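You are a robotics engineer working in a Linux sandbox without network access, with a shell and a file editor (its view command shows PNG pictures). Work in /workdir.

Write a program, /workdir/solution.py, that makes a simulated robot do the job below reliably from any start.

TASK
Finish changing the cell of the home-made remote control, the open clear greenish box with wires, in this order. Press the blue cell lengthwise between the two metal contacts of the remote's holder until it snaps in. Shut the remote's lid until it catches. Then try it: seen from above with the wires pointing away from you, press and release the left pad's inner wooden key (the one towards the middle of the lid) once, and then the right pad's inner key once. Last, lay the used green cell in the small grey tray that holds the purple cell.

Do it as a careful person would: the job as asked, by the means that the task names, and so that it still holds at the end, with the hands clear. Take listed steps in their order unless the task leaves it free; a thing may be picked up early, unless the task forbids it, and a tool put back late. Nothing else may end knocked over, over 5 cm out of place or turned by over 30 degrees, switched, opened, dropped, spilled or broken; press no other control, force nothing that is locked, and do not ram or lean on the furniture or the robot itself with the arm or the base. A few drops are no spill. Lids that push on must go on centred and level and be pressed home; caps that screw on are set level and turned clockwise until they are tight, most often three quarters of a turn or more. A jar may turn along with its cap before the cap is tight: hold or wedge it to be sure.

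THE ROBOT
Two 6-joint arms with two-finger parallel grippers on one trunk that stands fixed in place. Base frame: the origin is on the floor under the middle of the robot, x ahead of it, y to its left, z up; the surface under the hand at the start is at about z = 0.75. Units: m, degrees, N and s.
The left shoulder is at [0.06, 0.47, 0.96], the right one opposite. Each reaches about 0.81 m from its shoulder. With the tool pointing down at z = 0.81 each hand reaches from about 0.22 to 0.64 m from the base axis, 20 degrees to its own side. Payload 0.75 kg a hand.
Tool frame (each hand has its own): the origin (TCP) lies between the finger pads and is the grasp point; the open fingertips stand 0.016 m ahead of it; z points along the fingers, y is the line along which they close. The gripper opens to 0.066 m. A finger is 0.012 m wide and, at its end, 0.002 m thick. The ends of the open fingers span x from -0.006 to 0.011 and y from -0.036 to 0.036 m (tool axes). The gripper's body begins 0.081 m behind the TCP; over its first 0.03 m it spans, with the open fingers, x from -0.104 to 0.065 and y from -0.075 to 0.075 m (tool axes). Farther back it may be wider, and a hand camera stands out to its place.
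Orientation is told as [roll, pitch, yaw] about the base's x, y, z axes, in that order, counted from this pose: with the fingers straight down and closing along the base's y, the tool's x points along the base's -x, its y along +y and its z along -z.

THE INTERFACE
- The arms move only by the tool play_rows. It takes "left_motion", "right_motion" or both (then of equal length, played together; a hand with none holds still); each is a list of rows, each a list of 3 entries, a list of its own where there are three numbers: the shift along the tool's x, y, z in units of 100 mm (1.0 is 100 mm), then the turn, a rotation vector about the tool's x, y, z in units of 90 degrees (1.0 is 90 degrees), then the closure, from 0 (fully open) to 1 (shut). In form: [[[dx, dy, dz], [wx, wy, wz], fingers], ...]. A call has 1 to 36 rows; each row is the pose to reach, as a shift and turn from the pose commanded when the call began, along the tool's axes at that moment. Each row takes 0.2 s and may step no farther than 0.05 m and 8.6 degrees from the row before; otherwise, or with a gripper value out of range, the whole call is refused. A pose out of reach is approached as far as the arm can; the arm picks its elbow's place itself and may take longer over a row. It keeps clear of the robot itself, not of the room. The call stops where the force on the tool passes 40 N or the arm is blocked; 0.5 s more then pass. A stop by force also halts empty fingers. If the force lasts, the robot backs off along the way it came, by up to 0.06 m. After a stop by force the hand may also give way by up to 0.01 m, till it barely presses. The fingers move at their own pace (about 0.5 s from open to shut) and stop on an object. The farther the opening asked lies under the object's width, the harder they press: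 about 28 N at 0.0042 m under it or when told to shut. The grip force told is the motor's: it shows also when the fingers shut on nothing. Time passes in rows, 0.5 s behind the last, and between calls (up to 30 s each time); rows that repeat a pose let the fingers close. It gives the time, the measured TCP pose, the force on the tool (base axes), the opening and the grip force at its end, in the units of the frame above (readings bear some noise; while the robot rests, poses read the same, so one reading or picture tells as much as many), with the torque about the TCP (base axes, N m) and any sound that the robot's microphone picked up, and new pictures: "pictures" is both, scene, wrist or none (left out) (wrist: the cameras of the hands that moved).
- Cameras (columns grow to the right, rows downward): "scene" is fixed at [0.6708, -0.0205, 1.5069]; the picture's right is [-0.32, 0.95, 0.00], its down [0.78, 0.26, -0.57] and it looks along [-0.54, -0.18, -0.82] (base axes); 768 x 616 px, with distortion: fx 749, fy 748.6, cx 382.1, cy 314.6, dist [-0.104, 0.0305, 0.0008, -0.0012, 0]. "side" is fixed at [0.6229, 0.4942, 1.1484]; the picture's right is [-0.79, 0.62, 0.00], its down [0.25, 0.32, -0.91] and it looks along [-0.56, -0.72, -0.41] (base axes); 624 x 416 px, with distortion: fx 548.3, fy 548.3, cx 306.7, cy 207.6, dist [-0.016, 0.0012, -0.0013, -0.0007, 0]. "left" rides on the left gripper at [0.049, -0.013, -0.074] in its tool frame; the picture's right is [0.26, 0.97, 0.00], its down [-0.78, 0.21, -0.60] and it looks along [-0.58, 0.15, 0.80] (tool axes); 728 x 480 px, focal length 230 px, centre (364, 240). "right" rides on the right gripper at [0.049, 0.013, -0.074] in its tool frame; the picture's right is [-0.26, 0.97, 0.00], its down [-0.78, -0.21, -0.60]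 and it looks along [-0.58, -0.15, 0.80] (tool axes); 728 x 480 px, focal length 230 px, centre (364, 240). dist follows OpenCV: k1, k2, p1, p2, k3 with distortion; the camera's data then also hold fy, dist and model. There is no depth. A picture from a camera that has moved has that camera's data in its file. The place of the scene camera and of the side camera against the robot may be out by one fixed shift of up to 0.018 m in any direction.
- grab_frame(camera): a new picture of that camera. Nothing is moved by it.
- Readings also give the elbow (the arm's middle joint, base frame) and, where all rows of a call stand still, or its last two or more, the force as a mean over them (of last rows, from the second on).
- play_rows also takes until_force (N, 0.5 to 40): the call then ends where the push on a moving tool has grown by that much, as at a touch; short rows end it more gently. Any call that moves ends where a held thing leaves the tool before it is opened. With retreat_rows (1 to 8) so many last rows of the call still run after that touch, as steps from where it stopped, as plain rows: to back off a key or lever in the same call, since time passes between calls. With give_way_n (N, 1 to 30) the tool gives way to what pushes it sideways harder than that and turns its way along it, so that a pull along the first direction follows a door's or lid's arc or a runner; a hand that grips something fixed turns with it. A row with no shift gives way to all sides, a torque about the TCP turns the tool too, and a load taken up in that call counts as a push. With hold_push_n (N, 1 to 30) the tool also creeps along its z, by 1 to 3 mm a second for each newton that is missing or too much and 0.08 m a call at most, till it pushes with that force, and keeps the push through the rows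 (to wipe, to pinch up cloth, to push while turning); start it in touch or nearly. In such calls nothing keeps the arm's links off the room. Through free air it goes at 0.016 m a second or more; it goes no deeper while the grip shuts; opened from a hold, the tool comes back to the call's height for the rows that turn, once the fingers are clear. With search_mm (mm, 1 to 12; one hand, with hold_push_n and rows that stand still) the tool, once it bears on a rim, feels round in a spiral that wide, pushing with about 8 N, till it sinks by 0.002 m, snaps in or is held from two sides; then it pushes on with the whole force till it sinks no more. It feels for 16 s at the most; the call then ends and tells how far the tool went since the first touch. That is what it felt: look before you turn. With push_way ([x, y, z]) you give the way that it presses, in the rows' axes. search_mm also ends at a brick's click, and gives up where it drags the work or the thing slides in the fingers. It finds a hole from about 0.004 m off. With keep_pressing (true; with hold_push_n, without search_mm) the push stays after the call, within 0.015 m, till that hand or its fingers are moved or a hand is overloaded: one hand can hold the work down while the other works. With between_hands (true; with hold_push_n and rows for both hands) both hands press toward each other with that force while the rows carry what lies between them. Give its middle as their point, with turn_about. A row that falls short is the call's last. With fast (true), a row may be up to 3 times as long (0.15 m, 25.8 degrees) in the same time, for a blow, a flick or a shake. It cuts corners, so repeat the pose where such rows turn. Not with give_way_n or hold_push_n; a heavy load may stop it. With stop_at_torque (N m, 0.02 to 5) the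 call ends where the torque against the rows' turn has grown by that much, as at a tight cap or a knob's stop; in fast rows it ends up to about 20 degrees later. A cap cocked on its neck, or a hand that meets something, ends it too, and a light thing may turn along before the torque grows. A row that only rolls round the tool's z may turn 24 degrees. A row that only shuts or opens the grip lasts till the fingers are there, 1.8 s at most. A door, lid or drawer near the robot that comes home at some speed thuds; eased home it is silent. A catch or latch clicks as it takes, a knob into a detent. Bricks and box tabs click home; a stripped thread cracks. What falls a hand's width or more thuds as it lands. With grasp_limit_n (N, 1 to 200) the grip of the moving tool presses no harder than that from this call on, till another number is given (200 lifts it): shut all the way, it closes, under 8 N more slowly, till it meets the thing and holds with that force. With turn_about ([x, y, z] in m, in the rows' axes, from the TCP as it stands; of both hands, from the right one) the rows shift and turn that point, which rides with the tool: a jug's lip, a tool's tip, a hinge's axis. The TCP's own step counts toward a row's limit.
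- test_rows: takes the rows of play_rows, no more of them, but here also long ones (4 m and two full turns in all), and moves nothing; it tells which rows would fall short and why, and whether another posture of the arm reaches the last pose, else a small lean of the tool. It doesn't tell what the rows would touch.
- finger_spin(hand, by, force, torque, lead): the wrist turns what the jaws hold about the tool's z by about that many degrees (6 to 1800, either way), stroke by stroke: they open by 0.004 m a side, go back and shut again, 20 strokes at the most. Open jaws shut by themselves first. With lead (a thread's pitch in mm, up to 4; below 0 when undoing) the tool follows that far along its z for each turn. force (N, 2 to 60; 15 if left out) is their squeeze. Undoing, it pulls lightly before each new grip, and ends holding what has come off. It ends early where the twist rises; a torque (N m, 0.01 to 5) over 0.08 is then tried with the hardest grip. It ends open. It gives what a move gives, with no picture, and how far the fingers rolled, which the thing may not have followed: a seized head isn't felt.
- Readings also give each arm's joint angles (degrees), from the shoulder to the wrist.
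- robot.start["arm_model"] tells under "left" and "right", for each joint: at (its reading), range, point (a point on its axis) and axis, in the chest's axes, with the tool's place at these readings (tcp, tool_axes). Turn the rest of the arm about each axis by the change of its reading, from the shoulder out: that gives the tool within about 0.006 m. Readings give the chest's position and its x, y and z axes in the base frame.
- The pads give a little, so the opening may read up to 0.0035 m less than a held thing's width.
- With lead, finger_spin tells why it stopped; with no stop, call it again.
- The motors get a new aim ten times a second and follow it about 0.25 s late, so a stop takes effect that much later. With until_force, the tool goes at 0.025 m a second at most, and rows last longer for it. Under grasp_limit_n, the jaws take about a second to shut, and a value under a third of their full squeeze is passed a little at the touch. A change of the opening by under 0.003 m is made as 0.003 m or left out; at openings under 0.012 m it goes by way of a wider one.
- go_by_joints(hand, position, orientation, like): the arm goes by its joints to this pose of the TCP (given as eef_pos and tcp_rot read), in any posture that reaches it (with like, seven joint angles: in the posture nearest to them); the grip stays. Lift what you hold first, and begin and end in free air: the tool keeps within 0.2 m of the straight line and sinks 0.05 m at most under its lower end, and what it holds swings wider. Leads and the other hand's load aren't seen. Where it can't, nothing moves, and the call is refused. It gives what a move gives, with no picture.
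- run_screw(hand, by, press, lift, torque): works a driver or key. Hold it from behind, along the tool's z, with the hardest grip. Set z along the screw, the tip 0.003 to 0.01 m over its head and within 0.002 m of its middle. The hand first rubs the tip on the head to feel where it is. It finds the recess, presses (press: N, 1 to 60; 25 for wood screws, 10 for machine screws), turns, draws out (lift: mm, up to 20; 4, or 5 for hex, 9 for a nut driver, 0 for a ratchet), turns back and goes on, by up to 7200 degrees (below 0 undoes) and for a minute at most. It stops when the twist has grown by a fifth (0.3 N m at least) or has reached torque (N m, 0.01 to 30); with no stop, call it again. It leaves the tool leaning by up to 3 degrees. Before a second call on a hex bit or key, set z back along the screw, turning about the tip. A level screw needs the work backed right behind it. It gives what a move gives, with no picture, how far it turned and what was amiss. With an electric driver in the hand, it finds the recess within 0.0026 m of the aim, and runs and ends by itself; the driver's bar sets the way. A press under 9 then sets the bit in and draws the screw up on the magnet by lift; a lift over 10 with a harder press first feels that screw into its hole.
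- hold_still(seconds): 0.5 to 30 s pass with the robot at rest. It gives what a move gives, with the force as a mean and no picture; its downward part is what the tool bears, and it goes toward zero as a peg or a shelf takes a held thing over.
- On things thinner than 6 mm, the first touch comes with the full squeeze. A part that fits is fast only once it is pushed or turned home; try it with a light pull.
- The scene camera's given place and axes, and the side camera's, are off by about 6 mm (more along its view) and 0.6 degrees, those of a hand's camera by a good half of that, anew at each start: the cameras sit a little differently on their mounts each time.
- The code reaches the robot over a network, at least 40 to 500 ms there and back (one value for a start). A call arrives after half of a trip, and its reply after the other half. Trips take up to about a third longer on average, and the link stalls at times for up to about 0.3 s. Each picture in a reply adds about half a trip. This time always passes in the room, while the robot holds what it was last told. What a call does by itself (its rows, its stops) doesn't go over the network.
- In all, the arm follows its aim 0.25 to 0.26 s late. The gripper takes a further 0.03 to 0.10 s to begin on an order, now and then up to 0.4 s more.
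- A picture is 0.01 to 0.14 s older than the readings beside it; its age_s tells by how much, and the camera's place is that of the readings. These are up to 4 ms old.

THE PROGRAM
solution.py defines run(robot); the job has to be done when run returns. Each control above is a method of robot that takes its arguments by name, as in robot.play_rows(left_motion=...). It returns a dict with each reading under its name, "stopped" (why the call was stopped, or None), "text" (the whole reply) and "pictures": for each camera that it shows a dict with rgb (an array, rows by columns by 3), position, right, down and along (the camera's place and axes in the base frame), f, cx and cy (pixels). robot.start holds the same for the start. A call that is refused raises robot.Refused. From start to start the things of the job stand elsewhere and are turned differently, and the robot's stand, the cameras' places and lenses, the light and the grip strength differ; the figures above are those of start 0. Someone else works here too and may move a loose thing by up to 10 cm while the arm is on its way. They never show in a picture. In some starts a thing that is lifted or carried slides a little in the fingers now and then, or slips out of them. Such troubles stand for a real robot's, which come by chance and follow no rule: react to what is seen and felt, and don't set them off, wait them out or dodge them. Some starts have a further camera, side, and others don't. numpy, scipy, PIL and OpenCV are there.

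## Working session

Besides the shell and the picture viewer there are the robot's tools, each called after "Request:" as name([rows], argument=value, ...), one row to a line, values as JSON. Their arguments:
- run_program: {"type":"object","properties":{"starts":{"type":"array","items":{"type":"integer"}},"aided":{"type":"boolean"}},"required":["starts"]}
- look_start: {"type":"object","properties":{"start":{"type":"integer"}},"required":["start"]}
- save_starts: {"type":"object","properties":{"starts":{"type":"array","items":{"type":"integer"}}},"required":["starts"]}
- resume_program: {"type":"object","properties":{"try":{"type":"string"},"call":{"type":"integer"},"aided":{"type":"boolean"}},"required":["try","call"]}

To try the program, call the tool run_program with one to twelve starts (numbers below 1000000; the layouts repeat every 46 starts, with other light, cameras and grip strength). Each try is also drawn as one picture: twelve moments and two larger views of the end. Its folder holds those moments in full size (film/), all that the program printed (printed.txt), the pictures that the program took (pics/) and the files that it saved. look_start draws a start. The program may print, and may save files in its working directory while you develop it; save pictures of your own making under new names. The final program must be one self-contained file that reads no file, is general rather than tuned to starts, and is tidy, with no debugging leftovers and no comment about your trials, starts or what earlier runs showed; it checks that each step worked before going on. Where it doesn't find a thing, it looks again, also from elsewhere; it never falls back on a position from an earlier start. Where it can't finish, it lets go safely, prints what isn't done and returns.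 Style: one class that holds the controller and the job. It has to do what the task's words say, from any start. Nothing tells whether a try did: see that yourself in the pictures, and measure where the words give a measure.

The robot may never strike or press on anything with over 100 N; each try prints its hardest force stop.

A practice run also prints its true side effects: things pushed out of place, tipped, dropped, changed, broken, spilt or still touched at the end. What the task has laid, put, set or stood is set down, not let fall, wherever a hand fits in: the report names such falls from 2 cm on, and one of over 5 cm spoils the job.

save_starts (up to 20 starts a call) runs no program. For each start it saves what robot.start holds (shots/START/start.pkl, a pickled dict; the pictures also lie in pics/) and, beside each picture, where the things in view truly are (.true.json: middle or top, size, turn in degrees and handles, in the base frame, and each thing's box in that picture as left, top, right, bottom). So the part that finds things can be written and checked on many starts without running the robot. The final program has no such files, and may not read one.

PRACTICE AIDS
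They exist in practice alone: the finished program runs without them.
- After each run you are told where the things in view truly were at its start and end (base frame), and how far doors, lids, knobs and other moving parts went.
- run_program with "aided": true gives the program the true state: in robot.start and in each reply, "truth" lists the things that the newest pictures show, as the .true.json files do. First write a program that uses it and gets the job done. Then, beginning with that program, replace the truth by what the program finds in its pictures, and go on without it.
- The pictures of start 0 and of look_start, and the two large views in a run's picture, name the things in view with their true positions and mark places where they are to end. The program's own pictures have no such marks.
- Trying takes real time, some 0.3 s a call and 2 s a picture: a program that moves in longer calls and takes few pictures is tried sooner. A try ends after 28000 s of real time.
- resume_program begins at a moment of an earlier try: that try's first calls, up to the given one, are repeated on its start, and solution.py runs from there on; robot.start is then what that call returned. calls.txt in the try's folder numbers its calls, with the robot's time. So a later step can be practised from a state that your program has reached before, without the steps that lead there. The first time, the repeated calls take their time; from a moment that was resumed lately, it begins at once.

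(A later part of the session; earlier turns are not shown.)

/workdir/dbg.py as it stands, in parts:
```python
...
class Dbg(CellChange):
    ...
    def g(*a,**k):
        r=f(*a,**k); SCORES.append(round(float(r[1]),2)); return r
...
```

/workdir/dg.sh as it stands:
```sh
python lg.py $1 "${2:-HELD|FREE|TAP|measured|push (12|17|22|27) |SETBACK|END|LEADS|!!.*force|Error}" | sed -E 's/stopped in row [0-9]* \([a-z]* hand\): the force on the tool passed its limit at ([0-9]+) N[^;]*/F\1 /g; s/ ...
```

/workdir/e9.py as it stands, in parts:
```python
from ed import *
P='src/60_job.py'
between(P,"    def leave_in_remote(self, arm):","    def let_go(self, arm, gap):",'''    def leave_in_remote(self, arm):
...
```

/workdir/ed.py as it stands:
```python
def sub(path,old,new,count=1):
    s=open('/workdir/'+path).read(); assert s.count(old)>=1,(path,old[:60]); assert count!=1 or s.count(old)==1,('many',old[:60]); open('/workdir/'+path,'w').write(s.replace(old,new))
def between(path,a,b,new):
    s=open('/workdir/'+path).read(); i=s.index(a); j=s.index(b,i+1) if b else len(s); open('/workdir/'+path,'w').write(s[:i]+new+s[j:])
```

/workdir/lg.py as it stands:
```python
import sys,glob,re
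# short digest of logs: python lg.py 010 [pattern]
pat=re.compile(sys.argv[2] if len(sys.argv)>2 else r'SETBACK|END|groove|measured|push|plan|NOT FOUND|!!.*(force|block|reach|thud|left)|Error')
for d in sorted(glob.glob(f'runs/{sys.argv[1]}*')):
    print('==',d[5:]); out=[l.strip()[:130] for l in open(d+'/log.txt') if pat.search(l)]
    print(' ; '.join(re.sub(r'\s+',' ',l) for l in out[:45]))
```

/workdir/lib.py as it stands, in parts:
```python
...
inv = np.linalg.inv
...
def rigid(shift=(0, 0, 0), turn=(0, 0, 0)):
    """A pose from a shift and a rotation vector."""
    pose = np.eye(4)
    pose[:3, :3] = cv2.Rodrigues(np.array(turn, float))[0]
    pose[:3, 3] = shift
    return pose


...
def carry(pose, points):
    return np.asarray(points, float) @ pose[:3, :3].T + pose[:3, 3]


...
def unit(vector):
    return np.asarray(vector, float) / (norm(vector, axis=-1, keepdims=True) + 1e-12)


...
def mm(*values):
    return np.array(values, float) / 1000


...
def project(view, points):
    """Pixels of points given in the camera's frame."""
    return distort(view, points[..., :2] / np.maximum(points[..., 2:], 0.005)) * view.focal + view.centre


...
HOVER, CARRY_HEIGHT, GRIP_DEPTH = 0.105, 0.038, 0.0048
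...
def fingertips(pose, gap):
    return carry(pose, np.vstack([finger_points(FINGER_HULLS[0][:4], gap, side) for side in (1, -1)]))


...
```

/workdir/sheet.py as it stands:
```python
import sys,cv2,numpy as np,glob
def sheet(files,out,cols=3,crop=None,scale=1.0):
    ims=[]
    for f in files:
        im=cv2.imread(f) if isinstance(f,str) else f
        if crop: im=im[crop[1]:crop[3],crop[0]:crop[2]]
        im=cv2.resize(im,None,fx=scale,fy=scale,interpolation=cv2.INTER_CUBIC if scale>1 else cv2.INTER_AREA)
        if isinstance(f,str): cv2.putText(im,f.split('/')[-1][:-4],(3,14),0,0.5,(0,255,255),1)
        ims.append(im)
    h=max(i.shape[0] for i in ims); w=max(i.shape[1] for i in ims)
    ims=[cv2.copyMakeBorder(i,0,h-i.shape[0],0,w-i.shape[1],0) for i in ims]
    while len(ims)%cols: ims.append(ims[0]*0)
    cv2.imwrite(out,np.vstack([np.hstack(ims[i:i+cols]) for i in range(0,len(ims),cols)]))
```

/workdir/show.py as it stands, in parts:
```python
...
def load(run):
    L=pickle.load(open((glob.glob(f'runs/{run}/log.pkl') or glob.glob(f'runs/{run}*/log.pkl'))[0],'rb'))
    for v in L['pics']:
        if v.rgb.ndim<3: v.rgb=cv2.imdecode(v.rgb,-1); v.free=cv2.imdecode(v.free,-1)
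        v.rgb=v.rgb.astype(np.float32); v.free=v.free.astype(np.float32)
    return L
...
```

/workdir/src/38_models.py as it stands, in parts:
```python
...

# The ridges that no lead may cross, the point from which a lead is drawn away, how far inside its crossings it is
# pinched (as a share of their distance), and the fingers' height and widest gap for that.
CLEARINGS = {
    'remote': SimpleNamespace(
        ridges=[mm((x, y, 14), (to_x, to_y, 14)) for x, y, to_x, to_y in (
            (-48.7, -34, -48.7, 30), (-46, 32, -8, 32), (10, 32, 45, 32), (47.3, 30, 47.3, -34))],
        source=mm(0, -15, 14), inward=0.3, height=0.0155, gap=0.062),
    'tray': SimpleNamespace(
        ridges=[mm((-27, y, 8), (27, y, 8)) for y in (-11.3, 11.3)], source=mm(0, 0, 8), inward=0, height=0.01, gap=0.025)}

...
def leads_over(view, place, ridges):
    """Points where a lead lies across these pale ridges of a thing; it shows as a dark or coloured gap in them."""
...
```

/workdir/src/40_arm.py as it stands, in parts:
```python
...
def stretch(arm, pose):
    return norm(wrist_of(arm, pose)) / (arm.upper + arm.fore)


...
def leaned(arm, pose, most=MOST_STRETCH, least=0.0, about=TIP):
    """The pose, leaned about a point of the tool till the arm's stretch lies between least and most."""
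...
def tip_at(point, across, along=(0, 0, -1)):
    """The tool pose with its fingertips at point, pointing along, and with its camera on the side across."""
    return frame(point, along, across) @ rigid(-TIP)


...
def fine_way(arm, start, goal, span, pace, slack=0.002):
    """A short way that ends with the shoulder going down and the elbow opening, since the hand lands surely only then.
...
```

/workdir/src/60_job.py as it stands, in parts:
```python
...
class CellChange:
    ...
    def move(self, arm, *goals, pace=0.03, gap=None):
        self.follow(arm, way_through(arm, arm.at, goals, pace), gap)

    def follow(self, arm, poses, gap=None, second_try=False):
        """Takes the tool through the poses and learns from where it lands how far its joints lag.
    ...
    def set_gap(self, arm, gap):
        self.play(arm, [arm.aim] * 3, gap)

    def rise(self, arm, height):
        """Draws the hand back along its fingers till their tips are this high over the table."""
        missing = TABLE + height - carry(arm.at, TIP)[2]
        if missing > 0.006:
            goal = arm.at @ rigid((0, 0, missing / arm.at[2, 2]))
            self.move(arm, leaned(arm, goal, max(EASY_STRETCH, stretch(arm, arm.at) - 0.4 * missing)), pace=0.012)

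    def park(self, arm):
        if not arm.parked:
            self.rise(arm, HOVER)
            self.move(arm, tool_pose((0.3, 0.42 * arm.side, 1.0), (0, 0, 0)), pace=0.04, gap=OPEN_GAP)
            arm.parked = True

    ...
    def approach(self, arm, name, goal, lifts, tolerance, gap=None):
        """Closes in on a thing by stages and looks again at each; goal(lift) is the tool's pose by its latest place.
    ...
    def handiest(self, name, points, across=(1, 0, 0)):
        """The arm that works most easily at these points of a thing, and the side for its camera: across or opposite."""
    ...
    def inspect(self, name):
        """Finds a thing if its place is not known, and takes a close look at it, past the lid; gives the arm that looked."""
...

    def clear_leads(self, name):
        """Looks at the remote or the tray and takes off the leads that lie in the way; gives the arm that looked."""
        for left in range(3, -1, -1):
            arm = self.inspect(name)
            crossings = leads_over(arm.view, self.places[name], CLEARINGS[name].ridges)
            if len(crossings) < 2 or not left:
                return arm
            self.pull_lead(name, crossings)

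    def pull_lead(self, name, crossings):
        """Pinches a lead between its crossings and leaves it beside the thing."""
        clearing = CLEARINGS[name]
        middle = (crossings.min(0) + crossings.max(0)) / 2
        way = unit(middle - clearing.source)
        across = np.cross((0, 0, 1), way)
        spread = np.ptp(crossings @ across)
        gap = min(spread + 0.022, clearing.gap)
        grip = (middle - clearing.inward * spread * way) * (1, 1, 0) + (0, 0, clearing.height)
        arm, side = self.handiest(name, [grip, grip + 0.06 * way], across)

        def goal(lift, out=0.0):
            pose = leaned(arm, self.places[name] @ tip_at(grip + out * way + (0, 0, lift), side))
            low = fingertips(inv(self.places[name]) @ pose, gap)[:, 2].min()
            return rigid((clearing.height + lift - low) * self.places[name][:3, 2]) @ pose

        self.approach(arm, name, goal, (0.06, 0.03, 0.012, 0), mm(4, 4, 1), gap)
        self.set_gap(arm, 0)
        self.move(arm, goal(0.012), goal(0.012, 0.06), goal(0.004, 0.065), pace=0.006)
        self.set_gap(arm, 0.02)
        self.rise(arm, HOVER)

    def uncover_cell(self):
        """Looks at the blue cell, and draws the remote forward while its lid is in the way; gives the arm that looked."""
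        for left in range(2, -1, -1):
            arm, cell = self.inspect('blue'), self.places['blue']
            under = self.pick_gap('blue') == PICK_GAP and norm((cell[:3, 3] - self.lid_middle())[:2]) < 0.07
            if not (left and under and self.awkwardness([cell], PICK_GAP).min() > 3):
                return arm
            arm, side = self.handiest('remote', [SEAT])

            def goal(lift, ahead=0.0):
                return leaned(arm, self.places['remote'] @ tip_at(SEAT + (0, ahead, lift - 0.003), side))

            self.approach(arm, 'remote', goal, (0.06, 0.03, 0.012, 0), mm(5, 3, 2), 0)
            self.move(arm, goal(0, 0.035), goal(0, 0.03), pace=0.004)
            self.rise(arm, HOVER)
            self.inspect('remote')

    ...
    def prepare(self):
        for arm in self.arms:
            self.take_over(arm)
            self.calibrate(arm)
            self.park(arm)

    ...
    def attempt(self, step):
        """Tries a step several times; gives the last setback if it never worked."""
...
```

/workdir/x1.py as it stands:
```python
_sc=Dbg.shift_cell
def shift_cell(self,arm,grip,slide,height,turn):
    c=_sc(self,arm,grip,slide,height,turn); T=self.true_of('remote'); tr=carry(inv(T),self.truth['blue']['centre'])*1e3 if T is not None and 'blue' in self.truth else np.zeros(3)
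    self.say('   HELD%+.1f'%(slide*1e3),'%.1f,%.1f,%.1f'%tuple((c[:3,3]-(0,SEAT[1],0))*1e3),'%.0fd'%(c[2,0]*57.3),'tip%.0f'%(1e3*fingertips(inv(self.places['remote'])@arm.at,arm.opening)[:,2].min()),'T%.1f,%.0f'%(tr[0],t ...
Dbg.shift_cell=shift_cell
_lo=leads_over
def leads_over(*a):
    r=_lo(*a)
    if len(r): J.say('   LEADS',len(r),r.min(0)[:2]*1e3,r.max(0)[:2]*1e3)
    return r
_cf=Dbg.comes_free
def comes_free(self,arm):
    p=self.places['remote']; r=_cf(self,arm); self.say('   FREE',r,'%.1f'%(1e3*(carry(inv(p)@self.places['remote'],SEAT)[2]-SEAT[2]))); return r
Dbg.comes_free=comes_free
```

View /workdir/v/a.png

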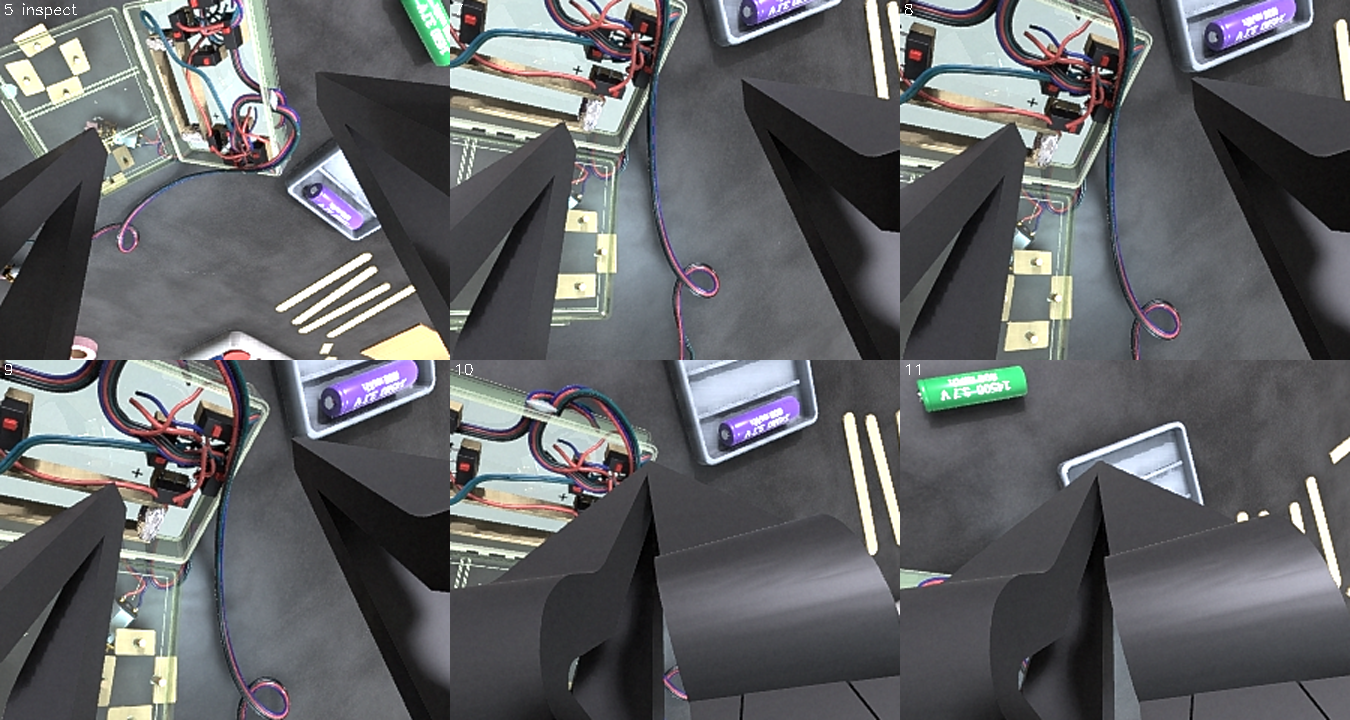

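```bash
cd /workdir && python - <<'E'
from ed import *
between('src/60_job.py','    def clear_leads(','    def uncover_cell(','''    def clear_leads(self, name):
        """Looks at the remote or the tray and takes off the leads that lie in the way; gives the arm that looked."""
        for aside in (*CLEARINGS[name].asides, None):
            arm = self.inspect(name)
            crossings = leads_over(arm.view, self.places[name], CLEARINGS[name].ridges)
            if len(crossings) < 2 or aside is None:
                return arm
            self.pull_lead(name, crossings, aside)

    def pull_lead(self, name, crossings, aside):
        """Pinches a lead between its crossings and leaves it at a place beside the thing, on the side where it lay."""
        clearing = CLEARINGS[name]
        middle = (crossings.min(0) + crossings.max(0)) / 2
        way = unit(middle - clearing.source)
        across = np.cross((0, 0, 1), way)
        spread = np.ptp(crossings @ across)
        widest = min(spread + 0.022, clearing.gap)
        grip = (middle - clearing.inward * spread * way) * (1, 1, 0) + (0, 0, clearing.height)
        aside = aside * (np.sign(middle[0]), 1, 1)
        arm, side = self.handiest(name, [grip, aside], across)

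        def goal(lift, gap=widest):
            pose = leaned(arm, self.places[name] @ tip_at(grip + (0, 0, lift), side))
            low = fingertips(inv(self.places[name]) @ pose, gap)[:, 2].min()
            return rigid((clearing.height + lift - low) * self.places[name][:3, 2]) @ pose

        self.approach(arm, name, goal, (0.06, 0.03, 0.012, 0), mm(4, 4, 1), widest)
        for gap in np.linspace(widest, 0.008, 4)[1:]:
            self.follow(arm, fine_way(arm, arm.at, goal(0, gap), stretch(arm, arm.at), 0.004), gap)
        self.set_gap(arm, 0)
        shift = (self.places[name][:3, :3] @ (aside - grip)) * (1, 1, 0)
        self.move(arm, *(leaned(arm, rigid(share * shift + (0, 0, lift)) @ arm.at)
                         for share, lift in ((0, 0.02), (0.3, 0.035), (0.8, 0.035), (1, 0.008))), pace=0.006)
        self.set_gap(arm, 0.02)
        self.rise(arm, HOVER)

''')
sub('src/38_models.py','''# The ridges that no lead may cross, the point from which a lead is drawn away, how far inside its crossings it is
# pinched (as a share of their distance), and the fingers' height and widest gap for that.''','''# The ridges that no lead may cross, the point that a lead bends round, how far inside its crossings it is pinched (as
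# a share of their distance), the fingers' height and widest gap for that, and the places to leave it, one for each try.''')
sub('src/38_models.py',"source=mm(0, -15, 14), inward=0.3, height=0.0155, gap=0.062),","source=mm(0, -15, 14), inward=0.3, height=0.015, gap=0.062, asides=mm((55, 100, 14), (15, 130, 14), (75, 80, 14))),")
sub('src/38_models.py',"source=mm(0, 0, 8), inward=0, height=0.01, gap=0.025)}","\n        source=mm(0, 0, 8), inward=0, height=0.01, gap=0.025, asides=mm((80, 0, 8), (90, -20, 8), (90, 20, 8)))}")
sub('src/38_models.py',"11.3)], \n","11.3)],\n")
E
cat > x24.py <<'E'


def main(J):
    J.prepare(); J.attempt(lambda:J.clear_leads('remote'))
    J.attempt(lambda:J.clear_leads('tray'))
    for a in J.arms: J.park(a)
E
./build.sh dbg.py x1.py x24.py; cat src/40_arm.py | sed -n 50,138p
```

```text
def leaned(arm, pose, most=MOST_STRETCH, least=0.0, about=TIP):
    """The pose, leaned about a point of the tool till the arm's stretch lies between least and most."""
    about = carry(pose, about)
    for _ in range(14):
        excess = stretch(arm, pose) - np.clip(stretch(arm, pose), least, most)
        if abs(excess) < 1e-6:
            break
        pose = turned(pose, np.clip(3 * excess, -0.08, 0.08) * unit(np.cross(pose[:3, 2], wrist_of(arm, pose))), about)
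    return pose


def reachable(arm, pose, most=EASY_STRETCH, about=TIP):
    """The pose, leaned and rolled back as far as the arm needs."""
    pose = leaned(arm, pose, most, about=about)
    roll = joints_of(arm, pose)[5]
    allowed = roll if abs(roll) < MOST_ROLL else np.copysign(MOST_ROLL, joints_of(arm, arm.at)[5])
    return pose @ rigid(turn=(0, 0, allowed - roll))


def tip_at(point, across, along=(0, 0, -1)):
    """The tool pose with its fingertips at point, pointing along, and with its camera on the side across."""
    return frame(point, along, across) @ rigid(-TIP)


def way_between(arm, start, goal, pace):
    """Poses along the straight way, with the wrist's roll kept inside its range."""
    roll = joints_of(arm, start)[5], joints_of(arm, goal)[5]
    count = int(max(norm(goal[:3, 3] - start[:3, 3]) / pace, abs(roll[1] - roll[0]) / 0.11,
                    norm(rotvec(inv(start) @ goal)) / 0.11)) + 1
    most = max(MOST_STRETCH, stretch(arm, start), stretch(arm, goal)) + 1e-6
    poses = []
    for share in np.arange(1, count + 1) / count:
        between = start + share * (goal - start)
        pose = leaned(arm, frame(between[:3, 3], between[:3, 2], (-1, 0, 0)), most)
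        poses.append(pose @ rigid(turn=(0, 0, roll[0] + share * (roll[1] - roll[0]) - joints_of(arm, pose)[5])))
    return poses


def way_through(arm, start, goals, pace):
    poses = [start]
    for goal in goals:
        poses += way_between(arm, poses[-1], goal, pace)
    return poses[1:]


def joint_way(arm, start, end, pace):
    """Poses on the way from one set of joint angles to another."""
    count = int(max(norm(pose_of(arm, end)[:3, 3] - pose_of(arm, start)[:3, 3]) / pace, np.abs(end - start).max() / 0.1)) + 1
    return [pose_of(arm, start + share * (end - start)) for share in np.arange(1, count + 1) / count]


def fine_way(arm, start, goal, span, pace, slack=0.002):
    """A short way that ends with the shoulder going down and the elbow opening, since the hand lands surely only then.

    For that the tool leans a little, if the stretch is near span already. A rise of the shoulder up to slack is left out.
    """
    onward = min(stretch(arm, start) + STRETCH_STEP, FULL_STRETCH)
    span = onward if abs(span - onward) < 0.012 else span
    start, end = joints_of(arm, start), joints_of(arm, leaned(arm, goal, span, span))
    if end[1] > start[1] - slack:
        return joint_way(arm, start, np.where(SHOULDER, np.maximum(start, end), end), pace)
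    above = end - 0.014 * SHOULDER + 0.012 * INWARD
    return joint_way(arm, start, above, pace) + joint_way(arm, above, end, pace / 2)


def lag_of(arm):
    """How far the joints trail their command; what exceeds the elbow's friction is only noise in the command's reach."""
    lag = joints_of(arm, arm.at) - joints_of(arm, arm.aim)
    return lag + (np.clip(lag[2], *arm.lag[:, 2]) - lag[2]) * INWARD


def aims_for(arm, poses):
    """Joint commands that take the tool through the poses, each joint led by the lag that it shows in its direction.

    Also gives how far each joint has gone since it last turned back.
    """
    q, lag = joints_of(arm, arm.at), lag_of(arm)
    travel, aims = np.zeros(6), []
    for pose in poses:
        step = joints_of(arm, pose) - q
        wanted = np.where(np.abs(step) > 6e-4, np.where(step > 0, *arm.lag), lag)
        if abs(wanted[1] - lag[1]) > 0.015:
            aims.append(q - wanted)
        travel = np.where(travel * step > 0, travel + step, step)
        q, lag = q + step, wanted
        aims.append(q - lag)
    return aims, travel
```

Request:
run_program(starts=[22,68,9,55,31,7], aided=true)

```text
start 22: the program ran to its end; ended at 117 s after 62 calls; force stops 0; side effects: none; picture: runs/052_start22/film.png
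truly, at the start (base frame, m): remote control middle [0.399, 0.014, 0.779], turned 56.0 degrees; remote control lid middle [0.456, -0.025, 0.773], turned to 122.2 degrees (shut 0.0, open 125.0); left pad inner key middle [0.453, -0.044, 0.771], slid to -0.0 (shut 0.0, open 0.002); right pad inner key middle [0.477, -0.011, 0.773], slid to -0.0 (shut 0.0, open 0.002); lithium cell middle [0.303, 0.083, 0.757], turned -96.0 degrees; cell tray top [0.39, 0.15, 0.753], turned -90.0 degrees; lithium cell middle [0.414, 0.15, 0.761], turned -89.0 degrees; cell tray middle [0.39, 0.15, 0.757], turned -90.0 degrees; craft stick middle [0.49, 0.235, 0.751], turned -87.0 degrees; blue and red wire middle [0.425, 0.036, 0.765]; green and black wire middle [0.421, 0.036, 0.764]; craft stick middle [0.497, 0.262, 0.751], turned -80.0 degrees; near small motor flag middle [0.402, 0.03, 0.758], turned to -5.7 degrees (shut 0.0, open 360.0); near small motor middle [0.401, 0.025, 0.758], turned -9.0 degrees; craft stick middle [0.504, 0.289, 0.751], turned -87.0 degrees; craft stick offcut middle [0.425, 0.352, 0.751], turned 10.0 degrees
truly, at the end (base frame, m): remote control middle [0.354, 0.016, 0.777], turned 92.0 degrees; remote control lid middle [0.424, 0.017, 0.776], turned to 124.8 degrees (shut 0.0, open 125.0); left pad inner key middle [0.433, 0.0, 0.774], slid to -0.0 (shut 0.0, open 0.002); right pad inner key middle [0.433, 0.04, 0.777], slid to -0.0 (shut 0.0, open 0.002); lithium cell middle [0.303, 0.083, 0.757], turned -96.0 degrees; cell tray top [0.39, 0.15, 0.753], turned -90.0 degrees; spare motor middle [0.44, -0.46, 0.758], turned -110.0 degrees; craft stick offcut middle [0.425, 0.352, 0.751], turned 10.0 degrees; spare motor middle [0.435, -0.36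, 0.758], turned -30.0 degrees; spare motor shaft middle [0.444, -0.344, 0.758], turned to -0.0 degrees (shut 0.0, open 360.0); wire snippet middle [0.46, -0.329, 0.751], turned -70.0 degrees; solder coil middle [0.49, -0.39, 0.754], turned -90.0 degrees; cardboard plate middle [0.5, 0.44, 0.751], turned -86.0 degrees; craft stick middle [0.49, 0.316, 0.751], turned -82.0 degrees; craft stick middle [0.504, 0.289, 0.751], turned -87.0 degrees; pliers middle [0.455, -0.632, 0.756], turned -78.0 degrees
truly, parts that move: remote control lid turns from 0 (shut) to 125 (open) degrees: 122.2 at the start, 122.2 to 124.8 on the way, 124.8 at the end; left pad inner key slides from 0 (shut) to 2 (open) mm: -0 at the start, -0 to -0 on the way, -0 at the end; right pad inner key slides from 0 (shut) to 2 (open) mm: -0 at the start, -0 to -0 on the way, -0 at the end; near small motor flag turns from 0 (shut) to 360 (open) degrees: -5.7 at the start, -5.7 to -5.7 on the way, -5.7 at the end; left pad outer key slides from 0 (shut) to 2 (open) mm: -0 at the start, -0 to -0 on the way, -0 at the end; left pad forward key slides from 0 (shut) to 2 (open) mm: -0 at the start, -0 to -0 on the way, -0 at the end; left pad reverse key slides from 0 (shut) to 2 (open) mm: -0 at the start, -0 to -0 on the way, -0 at the end; right pad forward key slides from 0 (shut) to 2 (open) mm: -0 at the start, -0 to -0 on the way, -0 at the end

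start 68: the program ran to its end; ended at 133 s after 75 calls; force stops 0; side effects: none; picture: runs/052_start68/film.png
truly, at the start (base frame, m): remote control middle [0.399, 0.014, 0.779], turned 56.0 degrees; remote control lid middle [0.456, -0.025, 0.773], turned to 122.2 degrees (shut 0.0, open 125.0); left pad inner key middle [0.453, -0.044, 0.771], slid to -0.0 (shut 0.0, open 0.002); right pad inner key middle [0.477, -0.011, 0.773], slid to -0.0 (shut 0.0, open 0.002); lithium cell middle [0.303, 0.083, 0.757], turned -96.0 degrees; cell tray top [0.39, 0.15, 0.753], turned -90.0 degrees; lithium cell middle [0.35, -0.12, 0.757], turned -90.0 degrees; left pad outer key middle [0.439, -0.068, 0.771], slid to -0.0 (shut 0.0, open 0.002); left pad forward key middle [0.457, -0.063, 0.777], slid to -0.0 (shut 0.0, open 0.002); left pad reverse key middle [0.436, -0.049, 0.765], slid to -0.0 (shut 0.0, open 0.002); cell tray middle [0.39, 0.15, 0.757], turned -90.0 degrees; lithium cell middle [0.414, 0.15, 0.761], turned -89.0 degrees; green and black wire middle [0.421, 0.036, 0.764]; blue and red wire middle [0.425, 0.036, 0.765]; right pad forward key middle [0.495, -0.008, 0.779], slid to -0.0 (shut 0.0, open 0.002); right pad reverse key middle [0.474, 0.006, 0.767], slid to -0.0 (shut 0.0, open 0.002)
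truly, at the end (base frame, m): remote control middle [0.399, 0.05, 0.779], turned 40.0 degrees; remote control lid middle [0.443, -0.004, 0.772], turned to 125.0 degrees (shut 0.0, open 125.0); left pad inner key middle [0.435, -0.021, 0.769], slid to -0.0 (shut 0.0, open 0.002); right pad inner key middle [0.467, 0.003, 0.771], slid to -0.0 (shut 0.0, open 0.002); lithium cell middle [0.303, 0.083, 0.757], turned -96.0 degrees; cell tray top [0.39, 0.15, 0.753], turned -90.0 degrees; wire snippet middle [0.415, -0.419, 0.751], turned -20.0 degrees; spare motor middle [0.44, -0.46, 0.758], turned -110.0 degrees; spare motor middle [0.435, -0.36, 0.758], turned -30.0 degrees; craft stick offcut middle [0.425, 0.352, 0.751], turned 10.0 degrees; craft stick offcut middle [0.425, 0.55, 0.751], turned -18.0 degrees; solder coil middle [0.49, -0.39, 0.754], turned -90.0 degrees; cardboard plate middle [0.5, 0.44, 0.751], turned -86.0 degrees; craft stick middle [0.49, 0.316, 0.751], turned -82.0 degrees; craft stick middle [0.504, 0.289, 0.751], turned -87.0 degrees; pliers middle [0.454, -0.632, 0.756], turned -78.0 degrees
truly, parts that move: remote control lid turns from 0 (shut) to 125 (open) degrees: 122.2 at the start, 122.2 to 125 on the way, 125 at the end; left pad inner key slides from 0 (shut) to 2 (open) mm: -0 at the start, -0 to -0 on the way, -0 at the end; right pad inner key slides from 0 (shut) to 2 (open) mm: -0 at the start, -0 to -0 on the way, -0 at the end; left pad outer key slides from 0 (shut) to 2 (open) mm: -0 at the start, -0 to -0 on the way, -0 at the end; left pad forward key slides from 0 (shut) to 2 (open) mm: -0 at the start, -0 to -0 on the way, -0 at the end; left pad reverse key slides from 0 (shut) to 2 (open) mm: -0 at the start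, -0 to -0 on the way, -0 at the end; right pad forward key slides from 0 (shut) to 2 (open) mm: -0 at the start, -0 to -0 on the way, -0 at the end; right pad reverse key slides from 0 (shut) to 2 (open) mm: -0 at the start, -0 to -0 on the way, -0 at the end

start 9: the program ran to its end; ended at 138 s after 67 calls; force stops 0; side effects: none; picture: runs/052_start9/film.png
truly, at the start (base frame, m): remote control middle [0.496, 0.001, 0.76], turned 97.0 degrees; remote control lid middle [0.557, 0.007, 0.792], turned to 120.3 degrees (shut 0.0, open 125.0); left pad inner key middle [0.567, -0.01, 0.795], slid to -0.0 (shut 0.0, open 0.002); right pad inner key middle [0.562, 0.031, 0.797], slid to -0.0 (shut 0.0, open 0.002); lithium cell middle [0.27, -0.059, 0.757], turned 41.0 degrees; cell tray top [0.34, 0.05, 0.753], turned -90.0 degrees; blue and red wire middle [0.388, 0.054, 0.762]; green and black wire middle [0.39, 0.054, 0.761]; near gear motor middle [0.439, 0.085, 0.755], turned -62.0 degrees; craft stick middle [0.44, 0.135, 0.751], turned -87.0 degrees; near gear motor flag middle [0.459, 0.095, 0.755], turned to 0.0 degrees (shut 0.0, open 360.0); lithium cell middle [0.364, 0.05, 0.761], turned -89.0 degrees; near small motor middle [0.445, 0.065, 0.758], turned -80.0 degrees; near small motor flag middle [0.45, 0.066, 0.758], turned to -0.0 degrees (shut 0.0, open 360.0); craft stick middle [0.447, 0.162, 0.751], turned -80.0 degrees; craft stick middle [0.454, 0.189, 0.751], turned -87.0 degrees
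truly, at the end (base frame, m): remote control middle [0.452, 0.026, 0.76], turned 75.0 degrees; remote control lid middle [0.512, 0.01, 0.791], turned to 123.1 degrees (shut 0.0, open 125.0); left pad inner key middle [0.515, -0.009, 0.794], slid to -0.0 (shut 0.0, open 0.002); right pad inner key middle [0.526, 0.03, 0.795], slid to -0.0 (shut 0.0, open 0.002); lithium cell middle [0.27, -0.059, 0.757], turned 41.0 degrees; cell tray top [0.346, 0.039, 0.753], turned -90.0 degrees; craft stick offcut middle [0.375, 0.45, 0.751], turned -18.0 degrees; spare motor middle [0.385, -0.46, 0.758], turned -30.0 degrees; solder coil middle [0.44, -0.49, 0.754], turned -90.0 degrees; spare motor middle [0.39, -0.56, 0.758], turned -110.0 degrees; cardboard plate middle [0.45, 0.34, 0.751], turned -86.0 degrees; cardboard plate middle [0.45, 0.52, 0.751], turned -97.0 degrees; craft stick offcut middle [0.375, 0.252, 0.751], turned 10.0 degrees; lithium cell middle [0.3, -0.22, 0.757], turned -90.0 degrees; brass tip cleaner middle [0.525, -0.465, 0.761], turned -90.0 degrees; craft stick offcut middle [0.525, 0.435, 0.751], turned -75.0 degrees
truly, parts that move: remote control lid turns from 0 (shut) to 125 (open) degrees: 120.3 at the start, 120.3 to 123.1 on the way, 123.1 at the end; left pad inner key slides from 0 (shut) to 2 (open) mm: -0 at the start, -0 to -0 on the way, -0 at the end; right pad inner key slides from 0 (shut) to 2 (open) mm: -0 at the start, -0 to -0 on the way, -0 at the end; near gear motor flag turns from 0 (shut) to 360 (open) degrees: 0 at the start, 0 to 0 on the way, 0 at the end; near small motor flag turns from 0 (shut) to 360 (open) degrees: -0 at the start, -0 to -0 on the way, -0 at the end; glue gun switch turns from -13 (shut) to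 13 (open) degrees: -13 at the start, -13 to -13 on the way, -13 at the end; far gear motor flag turns from 0 (shut) to 360 (open) degrees: -0 at the start, -0 to -0 on the way, -0 at the end; far small motor flag turns from 0 (shut) to 360 (open) degrees: -6 at the start, -6 to -6 on the way, -6 at the end

start 55: the program ran to its end; ended at 151 s after 66 calls; force stops 0; side effects: none; picture: runs/052_start55/film.png
truly, at the start (base frame, m): remote control middle [0.496, 0.001, 0.76], turned 97.0 degrees; remote control lid middle [0.557, 0.007, 0.792], turned to 120.3 degrees (shut 0.0, open 125.0); left pad inner key middle [0.567, -0.01, 0.795], slid to -0.0 (shut 0.0, open 0.002); right pad inner key middle [0.562, 0.031, 0.797], slid to -0.0 (shut 0.0, open 0.002); lithium cell middle [0.27, -0.059, 0.757], turned 41.0 degrees; cell tray top [0.34, 0.05, 0.753], turned -90.0 degrees; craft stick middle [0.44, 0.135, 0.751], turned -87.0 degrees; craft stick middle [0.447, 0.162, 0.751], turned -80.0 degrees; blue and red wire middle [0.388, 0.054, 0.762]; craft stick middle [0.454, 0.189, 0.751], turned -87.0 degrees; near gear motor middle [0.439, 0.085, 0.755], turned -62.0 degrees; green and black wire middle [0.39, 0.054, 0.761]; craft stick middle [0.44, 0.216, 0.751], turned -82.0 degrees; near gear motor flag middle [0.459, 0.095, 0.755], turned to 0.0 degrees (shut 0.0, open 360.0); lithium cell middle [0.364, 0.05, 0.761], turned -89.0 degrees; near small motor middle [0.445, 0.065, 0.758], turned -80.0 degrees
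truly, at the end (base frame, m): remote control middle [0.456, 0.026, 0.76], turned 75.0 degrees; remote control lid middle [0.516, 0.009, 0.791], turned to 122.3 degrees (shut 0.0, open 125.0); left pad inner key middle [0.518, -0.01, 0.794], slid to -0.0 (shut 0.0, open 0.002); right pad inner key middle [0.53, 0.029, 0.796], slid to -0.0 (shut 0.0, open 0.002); lithium cell middle [0.27, -0.059, 0.757], turned 41.0 degrees; cell tray top [0.352, 0.047, 0.753], turned -91.0 degrees; craft stick offcut middle [0.375, 0.45, 0.751], turned -18.0 degrees; spare motor middle [0.385, -0.46, 0.758], turned -30.0 degrees; spare motor shaft middle [0.394, -0.444, 0.758], turned to -0.0 degrees (shut 0.0, open 360.0); wire snippet middle [0.41, -0.43, 0.751], turned -70.0 degrees; solder coil middle [0.44, -0.49, 0.754], turned -90.0 degrees; spare motor middle [0.39, -0.56, 0.758], turned -110.0 degrees; cardboard plate middle [0.45, 0.34, 0.751], turned -86.0 degrees; cardboard plate middle [0.45, 0.52, 0.751], turned -97.0 degrees; craft stick offcut middle [0.375, 0.252, 0.751], turned 10.0 degrees; lithium cell middle [0.3, -0.22, 0.757], turned -90.0 degrees
truly, parts that move: remote control lid turns from 0 (shut) to 125 (open) degrees: 120.3 at the start, 120.3 to 122.3 on the way, 122.3 at the end; left pad inner key slides from 0 (shut) to 2 (open) mm: -0 at the start, -0 to -0 on the way, -0 at the end; right pad inner key slides from 0 (shut) to 2 (open) mm: -0 at the start, -0 to -0 on the way, -0 at the end; near gear motor flag turns from 0 (shut) to 360 (open) degrees: 0 at the start, 0 to 0 on the way, 0 at the end; glue gun switch turns from -13 (shut) to 13 (open) degrees: -13 at the start, -13 to -13 on the way, -13 at the end; far gear motor flag turns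 from 0 (shut) to 360 (open) degrees: -0 at the start, -0 to -0 on the way, -0 at the end; far small motor flag turns from 0 (shut) to 360 (open) degrees: -6 at the start, -6 to -5.9 on the way, -5.9 at the end; test button slides from 0 (shut) to 2 (open) mm: -0 at the start, -0 to -0 on the way, -0 at the end

start 31: the program ran to its end; ended at 124 s after 58 calls; force stops 0; side effects: none; picture: runs/052_start31/film.png
truly, at the start (base frame, m): remote control middle [0.465, -0.027, 0.76], turned 110.0 degrees; remote control lid middle [0.523, -0.007, 0.792], turned to 121.1 degrees (shut 0.0, open 125.0); left pad inner key middle [0.537, -0.02, 0.795], slid to -0.0 (shut 0.0, open 0.002); right pad inner key middle [0.523, 0.018, 0.796], slid to -0.0 (shut 0.0, open 0.002); lithium cell middle [0.302, 0.051, 0.757], turned -80.0 degrees; cell tray top [0.39, 0.1, 0.753], turned -90.0 degrees; lithium cell middle [0.414, 0.1, 0.761], turned -89.0 degrees; cell tray middle [0.39, 0.1, 0.757], turned -90.0 degrees; right pad forward key middle [0.526, 0.032, 0.808], slid to -0.0 (shut 0.0, open 0.002); right pad outer key middle [0.514, 0.041, 0.796], slid to -0.0 (shut 0.0, open 0.002); near small motor flag middle [0.41, -0.007, 0.759], turned to 2.7 degrees (shut 0.0, open 360.0); near small motor middle [0.411, -0.011, 0.76], turned 16.0 degrees; lithium cell middle [0.35, -0.17, 0.757], turned -90.0 degrees; blue and red wire middle [0.313, -0.027, 0.753]; far gear motor middle [0.359, -0.032, 0.755], turned -81.0 degrees; green and black wire middle [0.312, -0.029, 0.753]
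truly, at the end (base frame, m): remote control middle [0.395, -0.073, 0.768], turned 67.0 degrees; remote control lid middle [0.458, -0.1, 0.782], turned to 125.0 degrees (shut 0.0, open 125.0); left pad inner key middle [0.459, -0.12, 0.783], slid to -0.0 (shut 0.0, open 0.002); right pad inner key middle [0.476, -0.083, 0.784], slid to -0.0 (shut 0.0, open 0.002); lithium cell middle [0.302, 0.051, 0.757], turned -80.0 degrees; cell tray top [0.39, 0.1, 0.753], turned -90.0 degrees; spare motor middle [0.435, -0.41, 0.758], turned -30.0 degrees; spare motor middle [0.44, -0.51, 0.758], turned -110.0 degrees; wire snippet middle [0.46, -0.38, 0.751], turned -70.0 degrees; craft stick offcut middle [0.425, 0.302, 0.751], turned 10.0 degrees; solder coil middle [0.49, -0.44, 0.754], turned -90.0 degrees; cardboard plate middle [0.5, 0.39, 0.751], turned -86.0 degrees; lithium cell middle [0.349, -0.17, 0.757], turned -90.0 degrees; craft stick middle [0.49, 0.266, 0.751], turned -82.0 degrees; brass tip cleaner middle [0.575, -0.415, 0.761], turned -90.0 degrees; craft stick middle [0.504, 0.239, 0.751], turned -87.0 degrees
truly, parts that move: remote control lid turns from 0 (shut) to 125 (open) degrees: 121.1 at the start, 121.1 to 125 on the way, 125 at the end; left pad inner key slides from 0 (shut) to 2 (open) mm: -0 at the start, -0 to -0 on the way, -0 at the end; right pad inner key slides from 0 (shut) to 2 (open) mm: -0 at the start, -0 to -0 on the way, -0 at the end; right pad forward key slides from 0 (shut) to 2 (open) mm: -0 at the start, -0 to -0 on the way, -0 at the end; right pad outer key slides from 0 (shut) to 2 (open) mm: -0 at the start, -0 to -0 on the way, -0 at the end; near small motor flag turns from 0 (shut) to 360 (open) degrees: 2.7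 at the start, 2.7 to 2.7 on the way, 2.7 at the end; far gear motor flag turns from 0 (shut) to 360 (open) degrees: -0 at the start, -0 to -0 on the way, -0 at the end; far small motor flag turns from 0 (shut) to 360 (open) degrees: -0 at the start, -0 to -0 on the way, -0 at the end

start 7: the program ran to its end; ended at 116 s after 43 calls; force stops 0; side effects: none; picture: runs/052_start7/film.png
truly, at the start (base frame, m): remote control middle [0.512, 0.024, 0.76], turned 102.0 degrees; remote control lid middle [0.572, 0.037, 0.792], turned to 120.2 degrees (shut 0.0, open 125.0); left pad inner key middle [0.583, 0.021, 0.795], slid to -0.0 (shut 0.0, open 0.002); right pad inner key middle [0.575, 0.061, 0.797], slid to -0.0 (shut 0.0, open 0.002); lithium cell middle [0.324, 0.022, 0.757], turned 74.0 degrees; cell tray top [0.39, 0.05, 0.753], turned -90.0 degrees; blue and red wire middle [0.399, 0.057, 0.768]; green and black wire middle [0.401, 0.057, 0.769]; near gear motor middle [0.447, 0.103, 0.755], turned -57.0 degrees; craft stick offcut middle [0.425, 0.252, 0.751], turned 10.0 degrees; near small motor middle [0.455, 0.084, 0.758], turned -76.0 degrees; near small motor flag middle [0.46, 0.085, 0.758], turned to -0.0 degrees (shut 0.0, open 360.0); lithium cell middle [0.414, 0.05, 0.761], turned -89.0 degrees; craft stick middle [0.49, 0.135, 0.751], turned -87.0 degrees; cell tray middle [0.39, 0.05, 0.757], turned -90.0 degrees; craft stick middle [0.497, 0.162, 0.751], turned -80.0 degrees
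truly, at the end (base frame, m): remote control middle [0.48, 0.01, 0.76], turned 113.0 degrees; remote control lid middle [0.537, 0.033, 0.792], turned to 120.8 degrees (shut 0.0, open 125.0); left pad inner key middle [0.551, 0.02, 0.795], slid to -0.0 (shut 0.0, open 0.002); right pad inner key middle [0.536, 0.057, 0.797], slid to -0.0 (shut 0.0, open 0.002); lithium cell middle [0.324, 0.022, 0.757], turned 74.0 degrees; cell tray top [0.39, 0.05, 0.753], turned -90.0 degrees; craft stick offcut middle [0.425, 0.45, 0.751], turned -18.0 degrees; spare motor middle [0.435, -0.46, 0.758], turned -30.0 degrees; spare motor middle [0.44, -0.56, 0.758], turned -110.0 degrees; solder coil middle [0.49, -0.49, 0.754], turned -90.0 degrees; lithium cell middle [0.35, -0.22, 0.757], turned -90.0 degrees; craft stick offcut middle [0.425, 0.252, 0.751], turned 10.0 degrees; cardboard plate middle [0.5, 0.34, 0.751], turned -86.0 degrees; cardboard plate middle [0.5, 0.52, 0.751], turned -97.0 degrees; brass tip cleaner middle [0.575, -0.465, 0.761], turned -90.0 degrees; craft stick middle [0.49, 0.216, 0.751], turned -82.0 degrees
truly, parts that move: remote control lid turns from 0 (shut) to 125 (open) degrees: 120.2 at the start, 120.2 to 120.8 on the way, 120.8 at the end; left pad inner key slides from 0 (shut) to 2 (open) mm: -0 at the start, -0 to -0 on the way, -0 at the end; right pad inner key slides from 0 (shut) to 2 (open) mm: -0 at the start, -0 to -0 on the way, -0 at the end; near small motor flag turns from 0 (shut) to 360 (open) degrees: -0 at the start, -0 to -0 on the way, 0 at the end; far gear motor flag turns from 0 (shut) to 360 (open) degrees: -0 at the start, -0 to -0 on the way, -0 at the end; right pad forward key slides from 0 (shut) to 2 (open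) mm: -0 at the start, -0 to -0 on the way, -0 at the end; right pad outer key slides from 0 (shut) to 2 (open) mm: -0 at the start, -0 to -0 on the way, -0 at the end; right pad reverse key slides from 0 (shut) to 2 (open) mm: -0 at the start, -0 to -0 on the way, -0 at the end
```

```bash
cd /workdir && cat > top.py <<'E'
from show import *
ims=[]; K=.8
def rect(run,v,name):
    Pl=v.found[name]; g=np.stack(np.meshgrid(np.arange(-100,100,K),np.arange(110,-60,-K),[8]),-1)[:,:,0]/1000
    px=project(v,carry(inv(v.pose)@Pl,g.reshape(-1,3))).reshape(*g.shape[:2],2).astype(np.float32)
    im=cv2.remap(np.clip(v.rgb[...,::-1]*1.4,0,255).astype(np.uint8),px[...,0],px[...,1],cv2.INTER_LINEAR); cv2.putText(im,f'{run[9:]} {v.n}',(3,14),0,.5,(255,255,255),1); return im
for d in sorted(glob.glob(f'runs/{sys.argv[1]}*')):
    run=d[5:]; P=load(run)['pics']; row=[]
    for name in ('remote','tray'):
        vs=[v for v in P if v.tag=='inspect' and name in v.found and (v.lid>1 or name=='tray')]
        vs=[v for v in vs if not any(w.n==v.n+1 for w in vs)]
        row+=[rect(run,v,name) for v in (vs[1:] if name=='remote' else vs[-1:])]
    row=row[-5:]; ims+=row+[row[0]*0]*(5-len(row))
sheet(ims,'v/a.png',5)
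E
python top.py 052 && ./dg.sh 052 'LEADS|SETBACK|Error' 300
```

```text
== 052_start22
LEADS 35 [36.2 2.8] [47.3 32. ] ; LEADS 5 [33.2 32. ] [35.2 32. ]
== 052_start31
LEADS 2 [-48.7 20.9] [-48.7 21.4] ; LEADS 36 [-48.7 -14.9] [-42.5 32. ]
== 052_start55
LEADS 11 [-48.7 -34. ] [-44. 32.] ; LEADS 5 [-8.8 11.3] [-6.8 11.3]
== 052_start68
LEADS 42 [35.7 2.3] [47.3 32. ] ; LEADS 18 [ 31.6 -14.3] [47.3 32. ] ; LEADS 17 [ 31.6 -14.9] [47.3 32. ]
== 052_start7
LEADS 13 [ 17.4 -11.3] [25.5 11.3]
== 052_start9
LEADS 9 [-48.7 -34. ] [-44.5 32. ] ; LEADS 3 [-7.8 11.3] [-6.8 11.3]
```

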